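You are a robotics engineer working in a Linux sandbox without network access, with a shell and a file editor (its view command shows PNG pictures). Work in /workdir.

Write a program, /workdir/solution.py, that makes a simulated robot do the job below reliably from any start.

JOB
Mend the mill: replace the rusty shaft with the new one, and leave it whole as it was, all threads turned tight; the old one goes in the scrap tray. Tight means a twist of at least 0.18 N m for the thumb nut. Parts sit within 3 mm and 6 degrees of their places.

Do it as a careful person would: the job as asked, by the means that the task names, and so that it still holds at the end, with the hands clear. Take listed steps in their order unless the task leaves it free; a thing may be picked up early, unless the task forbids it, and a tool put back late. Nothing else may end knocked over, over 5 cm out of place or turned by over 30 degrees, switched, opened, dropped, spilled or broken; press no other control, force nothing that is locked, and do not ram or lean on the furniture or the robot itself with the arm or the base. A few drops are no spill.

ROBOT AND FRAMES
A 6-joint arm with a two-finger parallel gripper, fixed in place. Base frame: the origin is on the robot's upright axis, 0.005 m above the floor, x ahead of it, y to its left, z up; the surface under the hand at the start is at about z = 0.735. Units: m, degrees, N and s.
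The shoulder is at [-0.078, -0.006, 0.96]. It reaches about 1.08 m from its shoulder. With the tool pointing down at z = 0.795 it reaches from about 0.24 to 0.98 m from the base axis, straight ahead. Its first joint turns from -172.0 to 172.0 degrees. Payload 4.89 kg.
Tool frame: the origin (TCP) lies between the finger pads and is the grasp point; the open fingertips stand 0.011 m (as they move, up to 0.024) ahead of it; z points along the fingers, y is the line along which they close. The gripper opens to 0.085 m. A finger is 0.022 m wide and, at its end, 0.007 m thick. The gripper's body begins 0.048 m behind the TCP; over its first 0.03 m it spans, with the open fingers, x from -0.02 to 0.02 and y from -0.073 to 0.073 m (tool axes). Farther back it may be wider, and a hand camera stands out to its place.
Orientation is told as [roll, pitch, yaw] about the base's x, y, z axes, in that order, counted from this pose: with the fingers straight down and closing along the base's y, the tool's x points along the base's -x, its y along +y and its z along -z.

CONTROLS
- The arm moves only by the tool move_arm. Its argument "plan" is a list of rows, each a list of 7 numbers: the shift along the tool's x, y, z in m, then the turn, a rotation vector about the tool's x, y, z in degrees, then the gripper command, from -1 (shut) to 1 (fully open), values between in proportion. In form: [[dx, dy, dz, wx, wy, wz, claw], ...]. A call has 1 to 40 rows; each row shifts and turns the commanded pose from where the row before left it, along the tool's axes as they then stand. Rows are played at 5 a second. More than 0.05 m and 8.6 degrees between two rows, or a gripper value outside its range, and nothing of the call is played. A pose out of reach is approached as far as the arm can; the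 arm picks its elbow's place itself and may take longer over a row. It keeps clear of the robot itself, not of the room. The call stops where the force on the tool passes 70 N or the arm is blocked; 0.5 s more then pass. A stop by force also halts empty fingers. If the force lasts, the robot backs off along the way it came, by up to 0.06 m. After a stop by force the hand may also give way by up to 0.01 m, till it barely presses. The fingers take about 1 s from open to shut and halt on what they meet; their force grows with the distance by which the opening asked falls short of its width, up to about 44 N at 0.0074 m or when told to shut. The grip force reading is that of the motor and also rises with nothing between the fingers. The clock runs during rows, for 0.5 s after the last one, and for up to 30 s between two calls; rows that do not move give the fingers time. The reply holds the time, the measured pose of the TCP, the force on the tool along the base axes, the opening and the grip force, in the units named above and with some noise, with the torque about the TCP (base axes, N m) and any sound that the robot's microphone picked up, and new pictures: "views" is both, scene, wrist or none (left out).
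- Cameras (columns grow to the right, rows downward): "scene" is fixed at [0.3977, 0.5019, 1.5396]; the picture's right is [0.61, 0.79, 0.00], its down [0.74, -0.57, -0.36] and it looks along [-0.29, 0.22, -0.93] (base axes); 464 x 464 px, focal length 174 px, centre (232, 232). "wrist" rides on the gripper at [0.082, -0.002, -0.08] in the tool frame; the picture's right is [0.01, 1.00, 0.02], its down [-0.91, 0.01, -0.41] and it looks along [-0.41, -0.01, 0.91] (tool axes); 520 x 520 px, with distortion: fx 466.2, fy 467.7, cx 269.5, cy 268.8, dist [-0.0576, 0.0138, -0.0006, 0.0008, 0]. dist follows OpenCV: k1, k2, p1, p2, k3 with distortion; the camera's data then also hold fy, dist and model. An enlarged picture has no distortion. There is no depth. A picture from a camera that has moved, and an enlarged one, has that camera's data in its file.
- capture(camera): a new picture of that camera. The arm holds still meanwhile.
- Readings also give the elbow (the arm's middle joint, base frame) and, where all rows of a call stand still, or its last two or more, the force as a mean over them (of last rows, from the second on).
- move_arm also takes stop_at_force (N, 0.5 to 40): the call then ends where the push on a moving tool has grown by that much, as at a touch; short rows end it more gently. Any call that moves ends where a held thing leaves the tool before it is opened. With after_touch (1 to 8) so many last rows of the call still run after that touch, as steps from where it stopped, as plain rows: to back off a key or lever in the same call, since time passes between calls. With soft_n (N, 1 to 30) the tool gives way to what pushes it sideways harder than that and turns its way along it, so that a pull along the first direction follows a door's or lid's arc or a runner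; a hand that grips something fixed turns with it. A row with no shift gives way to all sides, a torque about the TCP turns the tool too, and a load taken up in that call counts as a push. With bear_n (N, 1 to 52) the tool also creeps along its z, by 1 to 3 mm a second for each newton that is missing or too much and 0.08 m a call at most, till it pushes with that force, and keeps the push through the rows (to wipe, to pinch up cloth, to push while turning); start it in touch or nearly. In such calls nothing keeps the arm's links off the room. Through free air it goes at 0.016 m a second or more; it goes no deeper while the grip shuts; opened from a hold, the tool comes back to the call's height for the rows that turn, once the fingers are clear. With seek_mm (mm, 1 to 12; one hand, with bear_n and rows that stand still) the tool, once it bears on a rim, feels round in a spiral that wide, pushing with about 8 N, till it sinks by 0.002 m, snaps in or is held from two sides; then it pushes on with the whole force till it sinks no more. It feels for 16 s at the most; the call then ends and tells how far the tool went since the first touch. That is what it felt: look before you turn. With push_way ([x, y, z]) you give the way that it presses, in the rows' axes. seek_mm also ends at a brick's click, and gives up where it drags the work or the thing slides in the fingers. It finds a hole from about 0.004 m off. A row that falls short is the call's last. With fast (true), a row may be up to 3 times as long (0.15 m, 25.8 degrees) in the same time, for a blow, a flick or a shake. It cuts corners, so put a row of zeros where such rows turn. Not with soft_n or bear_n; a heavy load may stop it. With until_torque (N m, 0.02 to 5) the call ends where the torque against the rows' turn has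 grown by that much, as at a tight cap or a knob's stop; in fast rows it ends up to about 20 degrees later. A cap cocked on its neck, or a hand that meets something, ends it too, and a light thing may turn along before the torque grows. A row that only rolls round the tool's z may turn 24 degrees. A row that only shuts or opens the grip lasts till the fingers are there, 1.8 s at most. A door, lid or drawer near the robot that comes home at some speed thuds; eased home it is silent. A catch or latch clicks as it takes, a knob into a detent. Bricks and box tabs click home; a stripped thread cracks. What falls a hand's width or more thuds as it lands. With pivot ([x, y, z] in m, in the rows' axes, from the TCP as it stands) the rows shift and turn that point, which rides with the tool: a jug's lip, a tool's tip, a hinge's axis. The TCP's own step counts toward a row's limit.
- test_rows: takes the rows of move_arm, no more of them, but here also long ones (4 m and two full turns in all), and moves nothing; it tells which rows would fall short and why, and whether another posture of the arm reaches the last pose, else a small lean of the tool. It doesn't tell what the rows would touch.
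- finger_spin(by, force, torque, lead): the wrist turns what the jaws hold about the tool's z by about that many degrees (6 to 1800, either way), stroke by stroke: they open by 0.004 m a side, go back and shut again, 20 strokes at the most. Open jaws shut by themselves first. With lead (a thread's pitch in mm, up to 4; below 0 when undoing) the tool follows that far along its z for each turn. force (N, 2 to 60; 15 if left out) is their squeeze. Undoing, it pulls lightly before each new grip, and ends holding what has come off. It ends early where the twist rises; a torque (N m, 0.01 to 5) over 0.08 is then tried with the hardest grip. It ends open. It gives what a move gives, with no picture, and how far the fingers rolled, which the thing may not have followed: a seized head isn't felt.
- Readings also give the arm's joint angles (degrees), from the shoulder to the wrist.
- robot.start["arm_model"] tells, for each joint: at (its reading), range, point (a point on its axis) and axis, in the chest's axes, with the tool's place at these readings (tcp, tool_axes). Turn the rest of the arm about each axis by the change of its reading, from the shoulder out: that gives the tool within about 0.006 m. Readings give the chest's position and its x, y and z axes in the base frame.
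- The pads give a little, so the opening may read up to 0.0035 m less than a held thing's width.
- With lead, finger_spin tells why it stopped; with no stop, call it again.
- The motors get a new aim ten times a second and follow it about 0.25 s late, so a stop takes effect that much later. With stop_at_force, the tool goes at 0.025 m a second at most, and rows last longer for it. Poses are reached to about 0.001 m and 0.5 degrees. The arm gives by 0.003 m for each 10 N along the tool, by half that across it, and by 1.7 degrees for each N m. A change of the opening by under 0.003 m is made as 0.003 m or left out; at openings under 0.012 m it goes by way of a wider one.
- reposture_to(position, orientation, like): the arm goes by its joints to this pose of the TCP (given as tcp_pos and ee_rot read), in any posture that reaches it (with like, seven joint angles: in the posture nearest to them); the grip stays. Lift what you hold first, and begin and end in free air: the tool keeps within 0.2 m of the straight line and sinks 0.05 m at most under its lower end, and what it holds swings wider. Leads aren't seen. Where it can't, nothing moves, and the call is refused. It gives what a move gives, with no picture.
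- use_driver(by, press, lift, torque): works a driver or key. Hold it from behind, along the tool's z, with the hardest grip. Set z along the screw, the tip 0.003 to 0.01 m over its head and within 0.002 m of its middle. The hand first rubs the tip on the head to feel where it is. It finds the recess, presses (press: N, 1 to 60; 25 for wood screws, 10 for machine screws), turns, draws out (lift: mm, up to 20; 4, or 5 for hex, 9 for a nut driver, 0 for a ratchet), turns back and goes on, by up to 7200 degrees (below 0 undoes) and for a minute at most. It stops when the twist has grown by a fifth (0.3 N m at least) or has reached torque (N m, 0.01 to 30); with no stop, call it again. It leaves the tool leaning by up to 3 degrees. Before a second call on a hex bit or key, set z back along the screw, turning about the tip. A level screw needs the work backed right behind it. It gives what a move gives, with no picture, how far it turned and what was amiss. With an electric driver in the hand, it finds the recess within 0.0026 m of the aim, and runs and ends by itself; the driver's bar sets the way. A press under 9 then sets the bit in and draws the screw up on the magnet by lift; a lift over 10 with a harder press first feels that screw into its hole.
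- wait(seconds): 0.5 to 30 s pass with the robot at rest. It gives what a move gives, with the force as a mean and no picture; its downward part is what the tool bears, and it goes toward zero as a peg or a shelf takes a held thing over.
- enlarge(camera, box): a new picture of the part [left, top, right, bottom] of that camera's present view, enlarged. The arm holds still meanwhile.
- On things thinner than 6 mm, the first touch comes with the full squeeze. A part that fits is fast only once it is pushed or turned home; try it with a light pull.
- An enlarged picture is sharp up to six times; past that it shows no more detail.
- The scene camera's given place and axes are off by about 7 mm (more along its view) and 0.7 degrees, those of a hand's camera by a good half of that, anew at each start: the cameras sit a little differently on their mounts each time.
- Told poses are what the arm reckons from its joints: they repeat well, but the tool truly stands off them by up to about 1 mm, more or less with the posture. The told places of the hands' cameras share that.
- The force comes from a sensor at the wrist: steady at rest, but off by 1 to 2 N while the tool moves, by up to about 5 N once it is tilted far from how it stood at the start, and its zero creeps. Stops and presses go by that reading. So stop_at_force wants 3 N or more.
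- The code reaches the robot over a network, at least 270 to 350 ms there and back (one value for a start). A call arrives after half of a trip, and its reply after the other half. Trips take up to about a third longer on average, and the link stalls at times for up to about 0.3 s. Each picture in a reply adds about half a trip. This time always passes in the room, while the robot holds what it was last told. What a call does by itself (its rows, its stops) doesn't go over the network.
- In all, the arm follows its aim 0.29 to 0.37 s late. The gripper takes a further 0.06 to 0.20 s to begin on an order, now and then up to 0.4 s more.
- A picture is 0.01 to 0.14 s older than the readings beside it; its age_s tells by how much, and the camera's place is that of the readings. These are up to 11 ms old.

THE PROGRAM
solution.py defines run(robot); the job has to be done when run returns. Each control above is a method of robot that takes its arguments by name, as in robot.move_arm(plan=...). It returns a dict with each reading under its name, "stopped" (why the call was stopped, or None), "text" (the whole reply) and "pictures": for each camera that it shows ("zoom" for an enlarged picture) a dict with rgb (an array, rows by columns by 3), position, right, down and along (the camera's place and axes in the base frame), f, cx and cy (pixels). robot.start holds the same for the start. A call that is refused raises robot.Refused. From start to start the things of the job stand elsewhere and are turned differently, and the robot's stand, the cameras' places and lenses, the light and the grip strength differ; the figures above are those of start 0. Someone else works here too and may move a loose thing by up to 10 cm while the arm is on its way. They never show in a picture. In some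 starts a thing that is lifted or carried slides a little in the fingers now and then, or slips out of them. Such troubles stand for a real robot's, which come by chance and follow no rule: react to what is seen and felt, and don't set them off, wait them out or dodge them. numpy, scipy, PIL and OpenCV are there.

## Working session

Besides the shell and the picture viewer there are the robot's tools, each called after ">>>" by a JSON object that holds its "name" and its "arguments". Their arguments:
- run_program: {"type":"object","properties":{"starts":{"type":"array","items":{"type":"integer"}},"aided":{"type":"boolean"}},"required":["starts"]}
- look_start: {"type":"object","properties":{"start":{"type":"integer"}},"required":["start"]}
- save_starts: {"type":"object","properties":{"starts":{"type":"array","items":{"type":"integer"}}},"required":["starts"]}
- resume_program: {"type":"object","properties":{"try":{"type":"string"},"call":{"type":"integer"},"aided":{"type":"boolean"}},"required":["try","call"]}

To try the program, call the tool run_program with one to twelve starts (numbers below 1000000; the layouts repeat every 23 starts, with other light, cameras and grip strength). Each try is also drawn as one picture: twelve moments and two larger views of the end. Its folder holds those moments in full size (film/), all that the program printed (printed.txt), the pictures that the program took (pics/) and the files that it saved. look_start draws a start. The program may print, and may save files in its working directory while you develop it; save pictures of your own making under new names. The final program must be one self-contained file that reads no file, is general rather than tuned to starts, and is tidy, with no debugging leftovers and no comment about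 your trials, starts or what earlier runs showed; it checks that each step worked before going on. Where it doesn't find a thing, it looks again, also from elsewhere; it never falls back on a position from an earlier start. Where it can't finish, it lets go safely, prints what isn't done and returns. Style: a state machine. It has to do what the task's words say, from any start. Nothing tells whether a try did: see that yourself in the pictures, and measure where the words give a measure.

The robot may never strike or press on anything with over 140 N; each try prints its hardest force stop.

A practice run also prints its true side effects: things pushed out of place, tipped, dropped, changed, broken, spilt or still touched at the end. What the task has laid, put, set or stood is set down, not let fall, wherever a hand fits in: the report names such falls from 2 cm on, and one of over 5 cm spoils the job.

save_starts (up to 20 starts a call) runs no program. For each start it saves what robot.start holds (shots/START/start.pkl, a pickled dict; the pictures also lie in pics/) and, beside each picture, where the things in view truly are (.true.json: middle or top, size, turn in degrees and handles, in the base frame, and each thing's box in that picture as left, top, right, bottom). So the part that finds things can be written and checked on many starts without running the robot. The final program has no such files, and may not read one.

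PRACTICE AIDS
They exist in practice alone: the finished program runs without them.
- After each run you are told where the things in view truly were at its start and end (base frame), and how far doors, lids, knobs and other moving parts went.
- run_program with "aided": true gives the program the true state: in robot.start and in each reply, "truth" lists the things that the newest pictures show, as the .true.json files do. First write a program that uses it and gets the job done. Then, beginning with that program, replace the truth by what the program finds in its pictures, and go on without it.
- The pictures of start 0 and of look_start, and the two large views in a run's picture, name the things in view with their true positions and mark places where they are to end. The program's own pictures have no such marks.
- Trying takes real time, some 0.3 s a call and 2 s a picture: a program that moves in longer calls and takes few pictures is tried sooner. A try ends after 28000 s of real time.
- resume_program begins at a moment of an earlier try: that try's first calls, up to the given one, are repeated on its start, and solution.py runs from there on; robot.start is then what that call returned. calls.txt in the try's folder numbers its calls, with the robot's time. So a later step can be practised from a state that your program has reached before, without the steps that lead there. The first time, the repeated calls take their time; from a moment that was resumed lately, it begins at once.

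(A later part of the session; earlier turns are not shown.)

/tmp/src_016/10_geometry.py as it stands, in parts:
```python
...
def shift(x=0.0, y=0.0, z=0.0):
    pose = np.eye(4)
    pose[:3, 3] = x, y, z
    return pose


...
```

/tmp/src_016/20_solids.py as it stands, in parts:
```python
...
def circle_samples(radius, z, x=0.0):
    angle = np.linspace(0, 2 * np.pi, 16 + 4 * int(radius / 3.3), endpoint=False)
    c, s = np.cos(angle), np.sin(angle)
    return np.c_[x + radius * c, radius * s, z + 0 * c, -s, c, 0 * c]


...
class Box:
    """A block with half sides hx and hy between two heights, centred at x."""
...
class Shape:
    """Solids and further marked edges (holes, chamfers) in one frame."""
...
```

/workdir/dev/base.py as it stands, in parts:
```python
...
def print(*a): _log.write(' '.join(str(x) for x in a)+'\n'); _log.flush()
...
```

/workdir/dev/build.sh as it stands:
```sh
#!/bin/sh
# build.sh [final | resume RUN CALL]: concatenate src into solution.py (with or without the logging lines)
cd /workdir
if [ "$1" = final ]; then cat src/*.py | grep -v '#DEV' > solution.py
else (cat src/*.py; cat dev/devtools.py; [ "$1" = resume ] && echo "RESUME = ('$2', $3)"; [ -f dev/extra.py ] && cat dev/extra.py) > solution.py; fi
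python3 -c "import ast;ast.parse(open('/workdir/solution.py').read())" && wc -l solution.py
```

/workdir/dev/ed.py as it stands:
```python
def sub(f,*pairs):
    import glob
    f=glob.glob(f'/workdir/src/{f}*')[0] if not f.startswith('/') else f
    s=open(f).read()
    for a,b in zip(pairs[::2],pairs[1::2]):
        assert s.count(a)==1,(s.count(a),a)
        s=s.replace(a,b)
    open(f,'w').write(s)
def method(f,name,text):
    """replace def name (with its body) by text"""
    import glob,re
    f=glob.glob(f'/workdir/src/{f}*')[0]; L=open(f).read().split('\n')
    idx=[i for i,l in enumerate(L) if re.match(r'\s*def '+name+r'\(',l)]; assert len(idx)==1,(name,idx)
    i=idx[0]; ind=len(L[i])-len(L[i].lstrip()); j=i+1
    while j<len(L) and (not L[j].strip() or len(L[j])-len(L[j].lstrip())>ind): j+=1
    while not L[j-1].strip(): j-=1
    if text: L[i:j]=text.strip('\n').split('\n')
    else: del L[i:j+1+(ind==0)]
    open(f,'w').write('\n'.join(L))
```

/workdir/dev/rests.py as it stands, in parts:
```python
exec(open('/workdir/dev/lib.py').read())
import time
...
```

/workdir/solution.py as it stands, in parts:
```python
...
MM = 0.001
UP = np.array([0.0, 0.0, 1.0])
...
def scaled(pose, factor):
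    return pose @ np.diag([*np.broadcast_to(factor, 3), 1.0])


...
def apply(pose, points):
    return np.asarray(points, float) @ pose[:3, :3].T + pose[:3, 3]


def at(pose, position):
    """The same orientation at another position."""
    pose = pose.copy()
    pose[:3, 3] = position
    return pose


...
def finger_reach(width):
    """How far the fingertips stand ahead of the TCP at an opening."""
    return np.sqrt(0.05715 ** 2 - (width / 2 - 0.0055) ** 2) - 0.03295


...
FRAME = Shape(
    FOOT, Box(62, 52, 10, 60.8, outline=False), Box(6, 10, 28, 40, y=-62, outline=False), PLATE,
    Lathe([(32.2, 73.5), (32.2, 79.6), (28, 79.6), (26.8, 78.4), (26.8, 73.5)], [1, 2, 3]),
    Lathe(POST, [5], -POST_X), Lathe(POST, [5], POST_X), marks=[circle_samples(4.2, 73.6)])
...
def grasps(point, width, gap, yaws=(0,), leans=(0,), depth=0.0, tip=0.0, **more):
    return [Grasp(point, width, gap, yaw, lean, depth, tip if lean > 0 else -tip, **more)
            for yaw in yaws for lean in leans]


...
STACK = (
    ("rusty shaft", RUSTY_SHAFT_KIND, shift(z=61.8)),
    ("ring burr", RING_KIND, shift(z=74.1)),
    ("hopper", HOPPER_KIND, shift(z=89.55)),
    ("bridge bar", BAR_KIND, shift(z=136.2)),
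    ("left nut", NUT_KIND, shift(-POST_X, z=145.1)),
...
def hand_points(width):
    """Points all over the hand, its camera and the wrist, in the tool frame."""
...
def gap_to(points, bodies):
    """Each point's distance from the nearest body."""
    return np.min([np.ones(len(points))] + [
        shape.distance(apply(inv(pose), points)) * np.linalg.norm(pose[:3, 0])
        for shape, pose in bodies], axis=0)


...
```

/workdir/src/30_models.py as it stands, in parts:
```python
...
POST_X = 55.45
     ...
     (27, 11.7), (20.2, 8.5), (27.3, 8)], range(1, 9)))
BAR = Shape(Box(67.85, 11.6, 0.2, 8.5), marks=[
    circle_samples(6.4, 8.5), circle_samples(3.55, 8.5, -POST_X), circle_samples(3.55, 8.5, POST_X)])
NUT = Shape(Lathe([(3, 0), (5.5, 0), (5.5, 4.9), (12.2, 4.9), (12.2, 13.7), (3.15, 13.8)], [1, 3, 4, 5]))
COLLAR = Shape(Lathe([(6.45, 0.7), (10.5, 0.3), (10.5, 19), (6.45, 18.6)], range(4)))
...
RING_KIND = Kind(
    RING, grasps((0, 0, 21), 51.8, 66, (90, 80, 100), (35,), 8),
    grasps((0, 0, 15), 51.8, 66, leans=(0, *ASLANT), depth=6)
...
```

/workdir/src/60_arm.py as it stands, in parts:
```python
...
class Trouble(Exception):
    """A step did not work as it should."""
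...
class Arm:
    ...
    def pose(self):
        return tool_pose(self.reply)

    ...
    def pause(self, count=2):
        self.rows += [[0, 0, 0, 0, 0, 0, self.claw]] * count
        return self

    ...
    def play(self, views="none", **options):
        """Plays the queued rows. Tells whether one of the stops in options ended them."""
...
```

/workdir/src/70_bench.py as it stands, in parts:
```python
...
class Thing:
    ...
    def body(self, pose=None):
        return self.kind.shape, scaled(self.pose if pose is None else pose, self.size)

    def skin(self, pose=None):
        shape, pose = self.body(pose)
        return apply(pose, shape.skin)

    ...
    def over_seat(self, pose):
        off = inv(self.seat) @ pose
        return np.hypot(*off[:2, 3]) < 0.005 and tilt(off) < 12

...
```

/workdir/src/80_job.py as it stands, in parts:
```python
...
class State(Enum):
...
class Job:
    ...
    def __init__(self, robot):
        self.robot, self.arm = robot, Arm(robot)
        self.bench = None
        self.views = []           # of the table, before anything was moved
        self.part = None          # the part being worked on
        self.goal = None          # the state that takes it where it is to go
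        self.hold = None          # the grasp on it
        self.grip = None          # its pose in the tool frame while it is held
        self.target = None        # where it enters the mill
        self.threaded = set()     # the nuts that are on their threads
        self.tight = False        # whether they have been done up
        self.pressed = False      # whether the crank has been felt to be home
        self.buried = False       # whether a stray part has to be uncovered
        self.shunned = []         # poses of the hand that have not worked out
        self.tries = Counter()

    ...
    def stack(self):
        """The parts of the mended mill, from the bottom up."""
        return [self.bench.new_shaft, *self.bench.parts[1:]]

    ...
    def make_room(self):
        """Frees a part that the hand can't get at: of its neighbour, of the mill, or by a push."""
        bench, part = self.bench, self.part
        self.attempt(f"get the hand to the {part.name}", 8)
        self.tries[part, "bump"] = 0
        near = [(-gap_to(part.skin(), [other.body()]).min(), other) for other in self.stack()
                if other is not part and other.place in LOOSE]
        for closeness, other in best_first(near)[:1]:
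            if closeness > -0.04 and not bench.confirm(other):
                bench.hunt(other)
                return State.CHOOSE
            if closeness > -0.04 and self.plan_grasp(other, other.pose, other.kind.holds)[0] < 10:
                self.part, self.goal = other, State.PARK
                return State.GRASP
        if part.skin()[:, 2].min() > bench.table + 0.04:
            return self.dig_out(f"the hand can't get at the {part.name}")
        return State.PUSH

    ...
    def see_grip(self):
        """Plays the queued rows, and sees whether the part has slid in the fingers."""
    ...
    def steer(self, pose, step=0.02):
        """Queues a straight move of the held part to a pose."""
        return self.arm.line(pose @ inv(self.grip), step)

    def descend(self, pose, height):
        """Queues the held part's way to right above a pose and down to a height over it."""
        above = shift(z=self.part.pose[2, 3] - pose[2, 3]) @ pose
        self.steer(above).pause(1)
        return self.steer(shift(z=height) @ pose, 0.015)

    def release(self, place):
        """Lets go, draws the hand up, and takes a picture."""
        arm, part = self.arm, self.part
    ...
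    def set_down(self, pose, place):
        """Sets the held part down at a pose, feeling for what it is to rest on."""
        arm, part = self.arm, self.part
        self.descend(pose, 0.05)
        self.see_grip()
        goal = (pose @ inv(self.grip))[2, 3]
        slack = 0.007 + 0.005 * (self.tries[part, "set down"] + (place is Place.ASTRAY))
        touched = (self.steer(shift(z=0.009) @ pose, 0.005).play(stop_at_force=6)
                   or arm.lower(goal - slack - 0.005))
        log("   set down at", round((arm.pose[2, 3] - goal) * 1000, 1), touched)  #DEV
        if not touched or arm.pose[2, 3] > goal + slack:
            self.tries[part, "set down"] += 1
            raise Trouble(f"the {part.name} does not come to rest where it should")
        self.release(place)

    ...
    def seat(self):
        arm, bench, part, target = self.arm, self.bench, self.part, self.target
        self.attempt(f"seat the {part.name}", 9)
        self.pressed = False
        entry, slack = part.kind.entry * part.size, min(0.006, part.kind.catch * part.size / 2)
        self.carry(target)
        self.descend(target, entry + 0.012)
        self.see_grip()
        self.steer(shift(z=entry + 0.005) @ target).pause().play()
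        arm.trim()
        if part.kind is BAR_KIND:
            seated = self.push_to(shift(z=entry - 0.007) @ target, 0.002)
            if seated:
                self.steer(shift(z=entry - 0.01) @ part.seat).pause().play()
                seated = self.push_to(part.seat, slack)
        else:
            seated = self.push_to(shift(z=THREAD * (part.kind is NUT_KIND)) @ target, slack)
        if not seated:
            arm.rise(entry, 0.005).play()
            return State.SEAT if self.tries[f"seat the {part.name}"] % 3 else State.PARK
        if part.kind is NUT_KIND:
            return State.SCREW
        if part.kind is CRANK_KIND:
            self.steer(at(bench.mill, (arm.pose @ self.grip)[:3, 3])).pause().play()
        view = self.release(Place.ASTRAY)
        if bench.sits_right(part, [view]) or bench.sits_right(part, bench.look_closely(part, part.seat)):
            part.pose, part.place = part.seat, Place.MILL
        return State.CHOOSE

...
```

View /tmp/m.png

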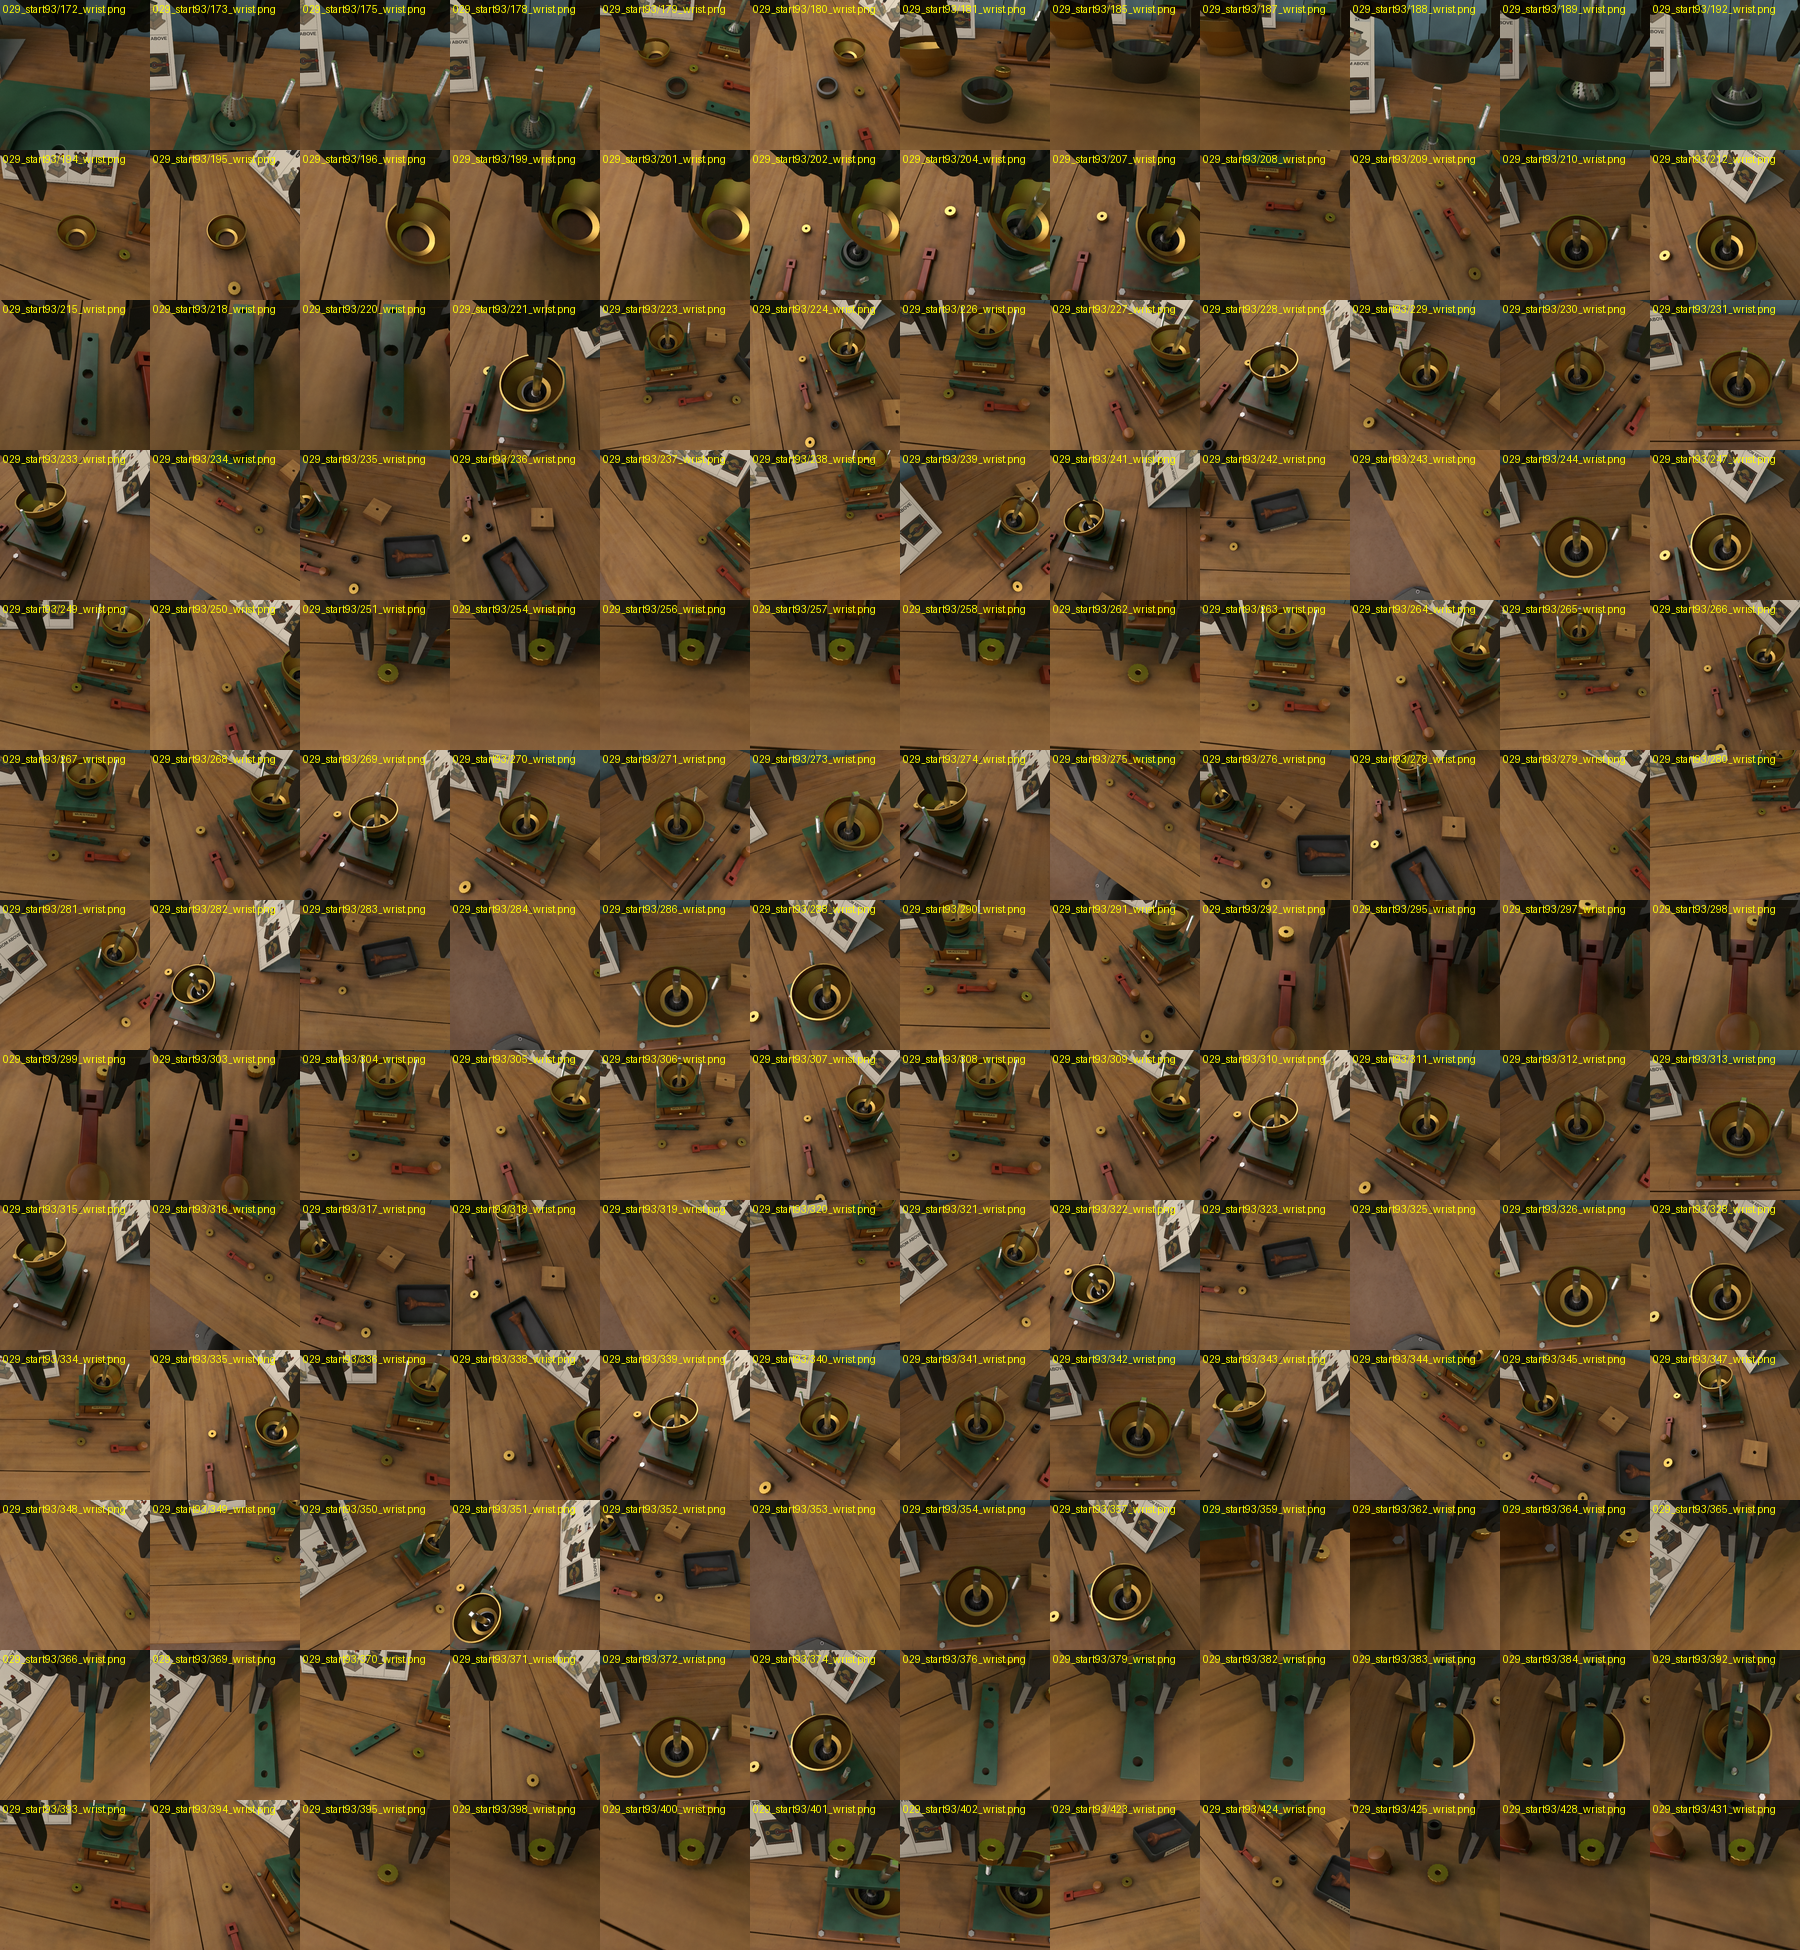

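```bash
cd /workdir && cat > /tmp/t.py <<'EOF'
import json, sys; sys.dont_write_bytecode=True
exec(open('/workdir/solution.py').read())
for size in (0.96*MM,MM,1.04*MM):
  name,kind,seat=STACK[1]
  below=[(FRAME,scaled(np.eye(4),size))]+[(k.shape,scaled(at(s,s[:3,3]*size),size)) for _,k,s in STACK[:1]]
  for h in grasps((0,0,21),51.8,66,(90,85,80),(35,38,41,44),8):
        tool=at(seat,seat[:3,3]*size)@h.tool(size)
        out=[]
        for w in (h.width*size/MM,h.gap):
            P=apply(tool,hand_points(w*MM))
            tip,inner=finger_reach(w*MM),w*MM/2
            Q=[]
            prof=np.array([(0,.011,.007),(.012,.011,.013),(.028,.011,.018),(.046,.014,.031)])
            for b in np.linspace(0,.046,24):
                half,th=np.interp(b,prof[:,0],prof[:,1]),np.interp(b,prof[:,0],prof[:,2])
                Q+=[(x,s*y,tip-b) for x in np.linspace(-half,half,7) for y in np.linspace(inner,inner+th,10) for s in (1,-1)]
            P=np.vstack([P,apply(tool,Q)])
            out.append(round(float(gap_to(np.vstack([P+r*MM*UP for r in range(0,80,2)]),below).min())*1000,1))
        low=apply(h.tool(size),hand_points(.066)[-30:])[:,2].min()
        print(size,h.yaw,h.lean,out,'camera over table',round(low*1000))
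EOF
python3 /tmp/t.py; grep -B12 "plan .*51.8, 66, \(80\|100\)" runs/02[3-8]_*/log.txt | grep -E "LOCATE|plan|confirm" | cut -c1-170
```

```text
0.00096 90 35 [2.0, 0.0] camera over table 32
0.00096 90 38 [1.8, 0.5] camera over table 25
0.00096 90 41 [1.6, 1.0] camera over table 18
0.00096 90 44 [1.5, 1.5] camera over table 12
0.00096 85 35 [0.0, 0.0] camera over table 32
0.00096 85 38 [0.7, 0.0] camera over table 25
0.00096 85 41 [1.6, 0.0] camera over table 18
0.00096 85 44 [1.5, 0.0] camera over table 12
0.00096 80 35 [0.0, 0.0] camera over table 32
0.00096 80 38 [0.0, 0.0] camera over table 25
0.00096 80 41 [0.0, 0.0] camera over table 18
0.00096 80 44 [0.0, 0.0] camera over table 12
0.001 90 35 [2.6, 1.7] camera over table 32
0.001 90 38 [2.4, 2.2] camera over table 26
0.001 90 41 [2.2, 2.7] camera over table 19
0.001 90 44 [2.1, 3.2] camera over table 12
0.001 85 35 [0.0, 0.0] camera over table 32
0.001 85 38 [1.0, 0.0] camera over table 26
0.001 85 41 [2.2, 0.0] camera over table 19
0.001 85 44 [2.1, 1.0] camera over table 12
0.001 80 35 [0.0, 0.0] camera over table 32
0.001 80 38 [0.0, 0.0] camera over table 26
0.001 80 41 [0.0, 0.0] camera over table 19
0.001 80 44 [0.0, 0.0] camera over table 12
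0.0010400000000000001 90 35 [3.3, 2.5] camera over table 33
0.0010400000000000001 90 38 [3.0, 3.8] camera over table 26
0.0010400000000000001 90 41 [2.9, 4.4] camera over table 19
0.0010400000000000001 90 44 [2.7, 4.8] camera over table 13
0.0010400000000000001 85 35 [0.0, 0.0] camera over table 33
0.0010400000000000001 85 38 [1.4, 0.0] camera over table 26
0.0010400000000000001 85 41 [2.8, 0.7] camera over table 19
0.0010400000000000001 85 44 [2.7, 1.9] camera over table 13
0.0010400000000000001 80 35 [0.0, 0.0] camera over table 33
0.0010400000000000001 80 38 [0.0, 0.0] camera over table 26
0.0010400000000000001 80 41 [0.0, 0.0] camera over table 19
0.0010400000000000001 80 44 [0.0, 0.0] camera over table 13
runs/026_start72/log.txt-LOCATE ring burr t 1228 call 307
runs/026_start72/log.txt-   confirm ring burr 256 [0.4763 0.5953 0.7358] 0
runs/026_start72/log.txt:   plan 1.11 ((0, 0, 21), 51.8, 66, 100, 35, 8, 0.0, 0.0) rel yaw 7
runs/027_start63/log.txt-LOCATE ring burr t 860.6 call 211
runs/027_start63/log.txt:   plan 2.75 ((0, 0, 21), 51.8, 66, 80, 35, 8, 0.0, 0.0, 0.0) rel yaw -31
runs/027_start63/log.txt-LOCATE ring burr t 1008 call 230
runs/027_start63/log.txt:   plan 4.92 ((0, 0, 21), 51.8, 66, 100, 35, 8, 0.0, 0.0, 0.0) rel yaw -11
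runs/027_start63/log.txt-LOCATE ring burr t 1302 call 272
runs/027_start63/log.txt:   plan 10.75 ((0, 0, 21), 51.8, 66, 80, 35, 8, 0.0, 0.0, 0.0) rel yaw -31
runs/027_start63/log.txt-LOCATE ring burr t 1453 call 292
runs/027_start63/log.txt:   plan 12.92 ((0, 0, 21), 51.8, 66, 100, 35, 8, 0.0, 0.0, 0.0) rel yaw -11
runs/027_start63/log.txt-LOCATE ring burr t 1718 call 336
runs/027_start63/log.txt:   plan 18.75 ((0, 0, 21), 51.8, 66, 80, 35, 8, 0.0, 0.0, 0.0) rel yaw -31
runs/027_start77/log.txt-LOCATE ring burr t 498.4 call 143
runs/027_start77/log.txt-   confirm ring burr 210 [0.3326 0.7848 0.8103] 1 dark True
runs/027_start77/log.txt:   plan 2.86 ((0, 0, 21), 51.8, 66, 80, 35, 8, 0.0, 0.0, 0.0) rel yaw -33
runs/028_start83/log.txt-   plan 0.29 ((0, 0, 21), 51.8, 66, 90, 35, 8, 0.0, 0.0, 0.0) rel yaw -9
runs/028_start83/log.txt-LOCATE ring burr t 937.5 call 239
runs/028_start83/log.txt-   confirm ring burr -180 [0.3606 0.3635 0.7464] 0 dark False
runs/028_start83/log.txt-   confirm ring burr 263 [0.3703 0.3148 0.7464] 0 dark True
runs/028_start83/log.txt:   plan 0.85 ((0, 0, 21), 51.8, 66, 80, 35, 8, 0.0, 0.0, 0.0) rel yaw -15
```

```bash
cd /workdir && grep -n "mill 0" runs/027_start63/log.txt | cut -c1-200; awk '/LOCATE hopper/{f=1} f' runs/027_start63/log.txt | grep -v "^      T\|search\|   on " | cut -c1-170 | sed -n '1,60p'; grep -h "   mill 0" runs/02[3-8]_*/log.txt | sed 's/.* k \([-0-9.e]*\) .*/\1/' | sort -g | sed -n '1,6p;$p' | tr '\n' ' '
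```

```text
3:   mill 0.74 [0.4231 0.7115 0.7478] -48.16 k -0.0363 mount [0.5 -0.2 -3.6] [-0.2 -0.1 -0.1] moved [1.3 -8.9 13.6]
LOCATE hopper t 558 call 166
GRASP hopper t 558 call 166
   plan 1.15 ((0, -42.4, 38.2), 4.3, 11.5, 180, 0, 0.0, -0.0, 0.0, 0.0) rel yaw 68
   seen 141 136 [0.5 -0.8 -0.1] [0.0 0.0 0.1]
LIFT hopper t 568.1 call 169
   gripped 0.0036 [-0.3 0.8 0.0]
   grip 97 gain -2 px 0.5 [0.0 0.1 0.1] [-0.2 -0.3 -0.0] w 0.0036 
PARK hopper t 573.4 call 172
   spot [0.2881 0.8015 0.7478]
   SELF DROP hopper row 3
!! TROUBLE Trouble('practice drop of the hopper')
RECOVER hopper t 580.3 call 175
   FALLEN brass hopper mill frame [11.0, -21.0, 105.0] tilt 33 tool [-67.0, -54.0, 252.0]
CHOOSE hopper t 582.7 call 177
LOCATE hopper t 582.7 call 177
CHOOSE hopper t 712.6 call 191
LOCATE ring burr t 712.6 call 191
GRASP ring burr t 712.6 call 191
   plan 0.24 ((0, 0, 21), 51.8, 66, 90, 35, 8, 0.0, 0.0, 0.0) rel yaw -21
   seen -12 -22 [-0.4 -1.2 0.0] [0.0 0.0 -0.0]
   trim [6.1 4.1 9.2] [-1.4 1.0 0.9]
   trim [6.1 3.5 7.6] [-1.2 1.0 -0.2]
!! TROUBLE Trouble('the fingers met something on their way to the ring burr')
RECOVER ring burr t 735.7 call 196
CHOOSE ring burr t 737.8 call 197
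LOCATE hopper t 737.8 call 197
CHOOSE hopper t 860.6 call 211
LOCATE ring burr t 860.6 call 211
GRASP ring burr t 860.6 call 211
   plan 2.75 ((0, 0, 21), 51.8, 66, 80, 35, 8, 0.0, 0.0, 0.0) rel yaw -31
   seen -8 -10 [0.6 0.0 0.0] [0.0 0.0 -0.0]
   trim [-0.6 -1.2 -0.1] [0.1 -0.4 -0.2]
!! TROUBLE Trouble('the fingers met something on their way to the ring burr')
RECOVER ring burr t 879.6 call 215
CHOOSE ring burr t 881.3 call 216
LOCATE hopper t 881.3 call 216
CHOOSE hopper t 1008 call 230
LOCATE ring burr t 1008 call 230
GRASP ring burr t 1008 call 230
   plan 4.92 ((0, 0, 21), 51.8, 66, 100, 35, 8, 0.0, 0.0, 0.0) rel yaw -11
   seen -10 -20 [-0.1 -1.2 -0.0] [0.0 0.0 0.0]
   trim [6.0 0.3 4.1] [-0.2 0.4 0.1]
   trim [5.5 0.3 3.5] [0.2 0.6 -0.1]
!! TROUBLE Trouble('the fingers met something on their way to the ring burr')
RECOVER ring burr t 1031 call 235
   stop: stopped in row 3: the held thing left the tool; the commanded pose is now the measured one [0.4187, 0.7063, 0.9053] [-0.5, -0.1, -0.2]
!! TROUBLE Trouble('stopped in row 3: the held thing left the tool; the commanded pose is now the measured one')
RECOVER ring burr t 1032 call 236
CHOOSE ring burr t 1034 call 237
LOCATE hopper t 1034 call 237
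CHOOSE hopper t 1156 call 251
LOCATE ring burr t 1156 call 251
GRASP ring burr t 1156 call 251
   plan 8.24 ((0, 0, 21), 51.8, 66, 90, 35, 8, 0.0, 0.0, 0.0) rel yaw -21
   seen -36 -34 [-1.9 3.2 -0.0] [0.0 0.0 -0.0]
   trim [3.3 0.3 2.2] [-0.0 0.3 -0.0]
   trim [3.4 0.2 2.7] [-0.2 0.3 -0.1]
!! TROUBLE Trouble('the fingers met something on their way to the ring burr')
RECOVER ring burr t 1177 call 256
   stop: stopped in row 2: the held thing left the tool; the commanded pose is now the measured one [0.4179, 0.7073, 0.8982] [-0.6, 0.3, -0.5]
-0.04736 -0.04093 -0.04034 -0.04016 -0.0401 -0.03977 0.03247 
```

```bash
cd /workdir && cat > /tmp/e.py <<'EOF'
import sys; sys.path.insert(0,'/workdir/dev'); sys.dont_write_bytecode=True
from ed import *
sub('30', "RING, grasps((0, 0, 21), 51.8, 66, (90, 80, 100), (35,), 8),", "RING, grasps((0, 0, 21), 51.8, 66, (90,), (35, 41), 8),",
"""BAR = Shape(Box(67.85, 11.6, 0.2, 8.5), marks=[
    circle_samples(6.4, 8.5), circle_samples(3.55, 8.5, -POST_X), circle_samples(3.55, 8.5, POST_X)])
""", """BAR = Shape(Box(67.85, 11.6, 0.2, 8.5), marks=[
    circle_samples(r, z, x) for r, x in ((6.4, 0), (3.55, -POST_X), (3.55, POST_X)) for z in (0.2, 8.5)])
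""")
method('80','descend','''    def descend(self, pose, height):
        """Brings the held part right above a pose, and feels its way down to a height over it."""
        above = shift(z=self.part.pose[2, 3] - pose[2, 3]) @ pose
        self.steer(above).pause(1)
        if self.steer(shift(z=height) @ pose, 0.005).play(stop_at_force=8):
            raise Trouble(f"the {self.part.name} met something on its way down")
        self.see_grip()
''')
sub('80', """        self.descend(pose, 0.05)
        self.see_grip()
""", """        self.descend(pose, 0.05)
""", """        self.descend(target, entry + 0.012)
        self.see_grip()
""", """        self.descend(target, entry + 0.012)
""",
"""        near = [(-gap_to(part.skin(), [other.body()]).min(), other) for other in self.stack()
""", """        space = part.skin()
        if part.over_seat(part.pose):
            space = apply(part.seat @ part.kind.grasps[0].tool(part.size), hand_points(0.0))
        near = [(-gap_to(space, [other.body()]).min(), other) for other in self.stack()
""",
"""                self.part, self.goal = other, State.PARK
                return State.GRASP
""", """                self.part, self.goal = other, State.PARK
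                self.shunned.append(other.pose)
                return State.GRASP
""",
"# poses of the hand that have not worked out", "# poses of the hand, or of parts, that have not worked out")
EOF
python3 /tmp/e.py; grep -n "def descend" -A10 src/80_job.py; dev/build.sh
```

```text
401:    def descend(self, pose, height):
402-        """Brings the held part right above a pose, and feels its way down to a height over it."""
403-        above = shift(z=self.part.pose[2, 3] - pose[2, 3]) @ pose
404-        self.steer(above).pause(1)
405-        if self.steer(shift(z=height) @ pose, 0.005).play(stop_at_force=8):
406-            raise Trouble(f"the {self.part.name} met something on its way down")
407-        self.see_grip()
408-
409-    def release(self, place):
410-        """Lets go, draws the hand up, and takes a picture."""
411-        arm, part = self.arm, self.part
2100 solution.py
```

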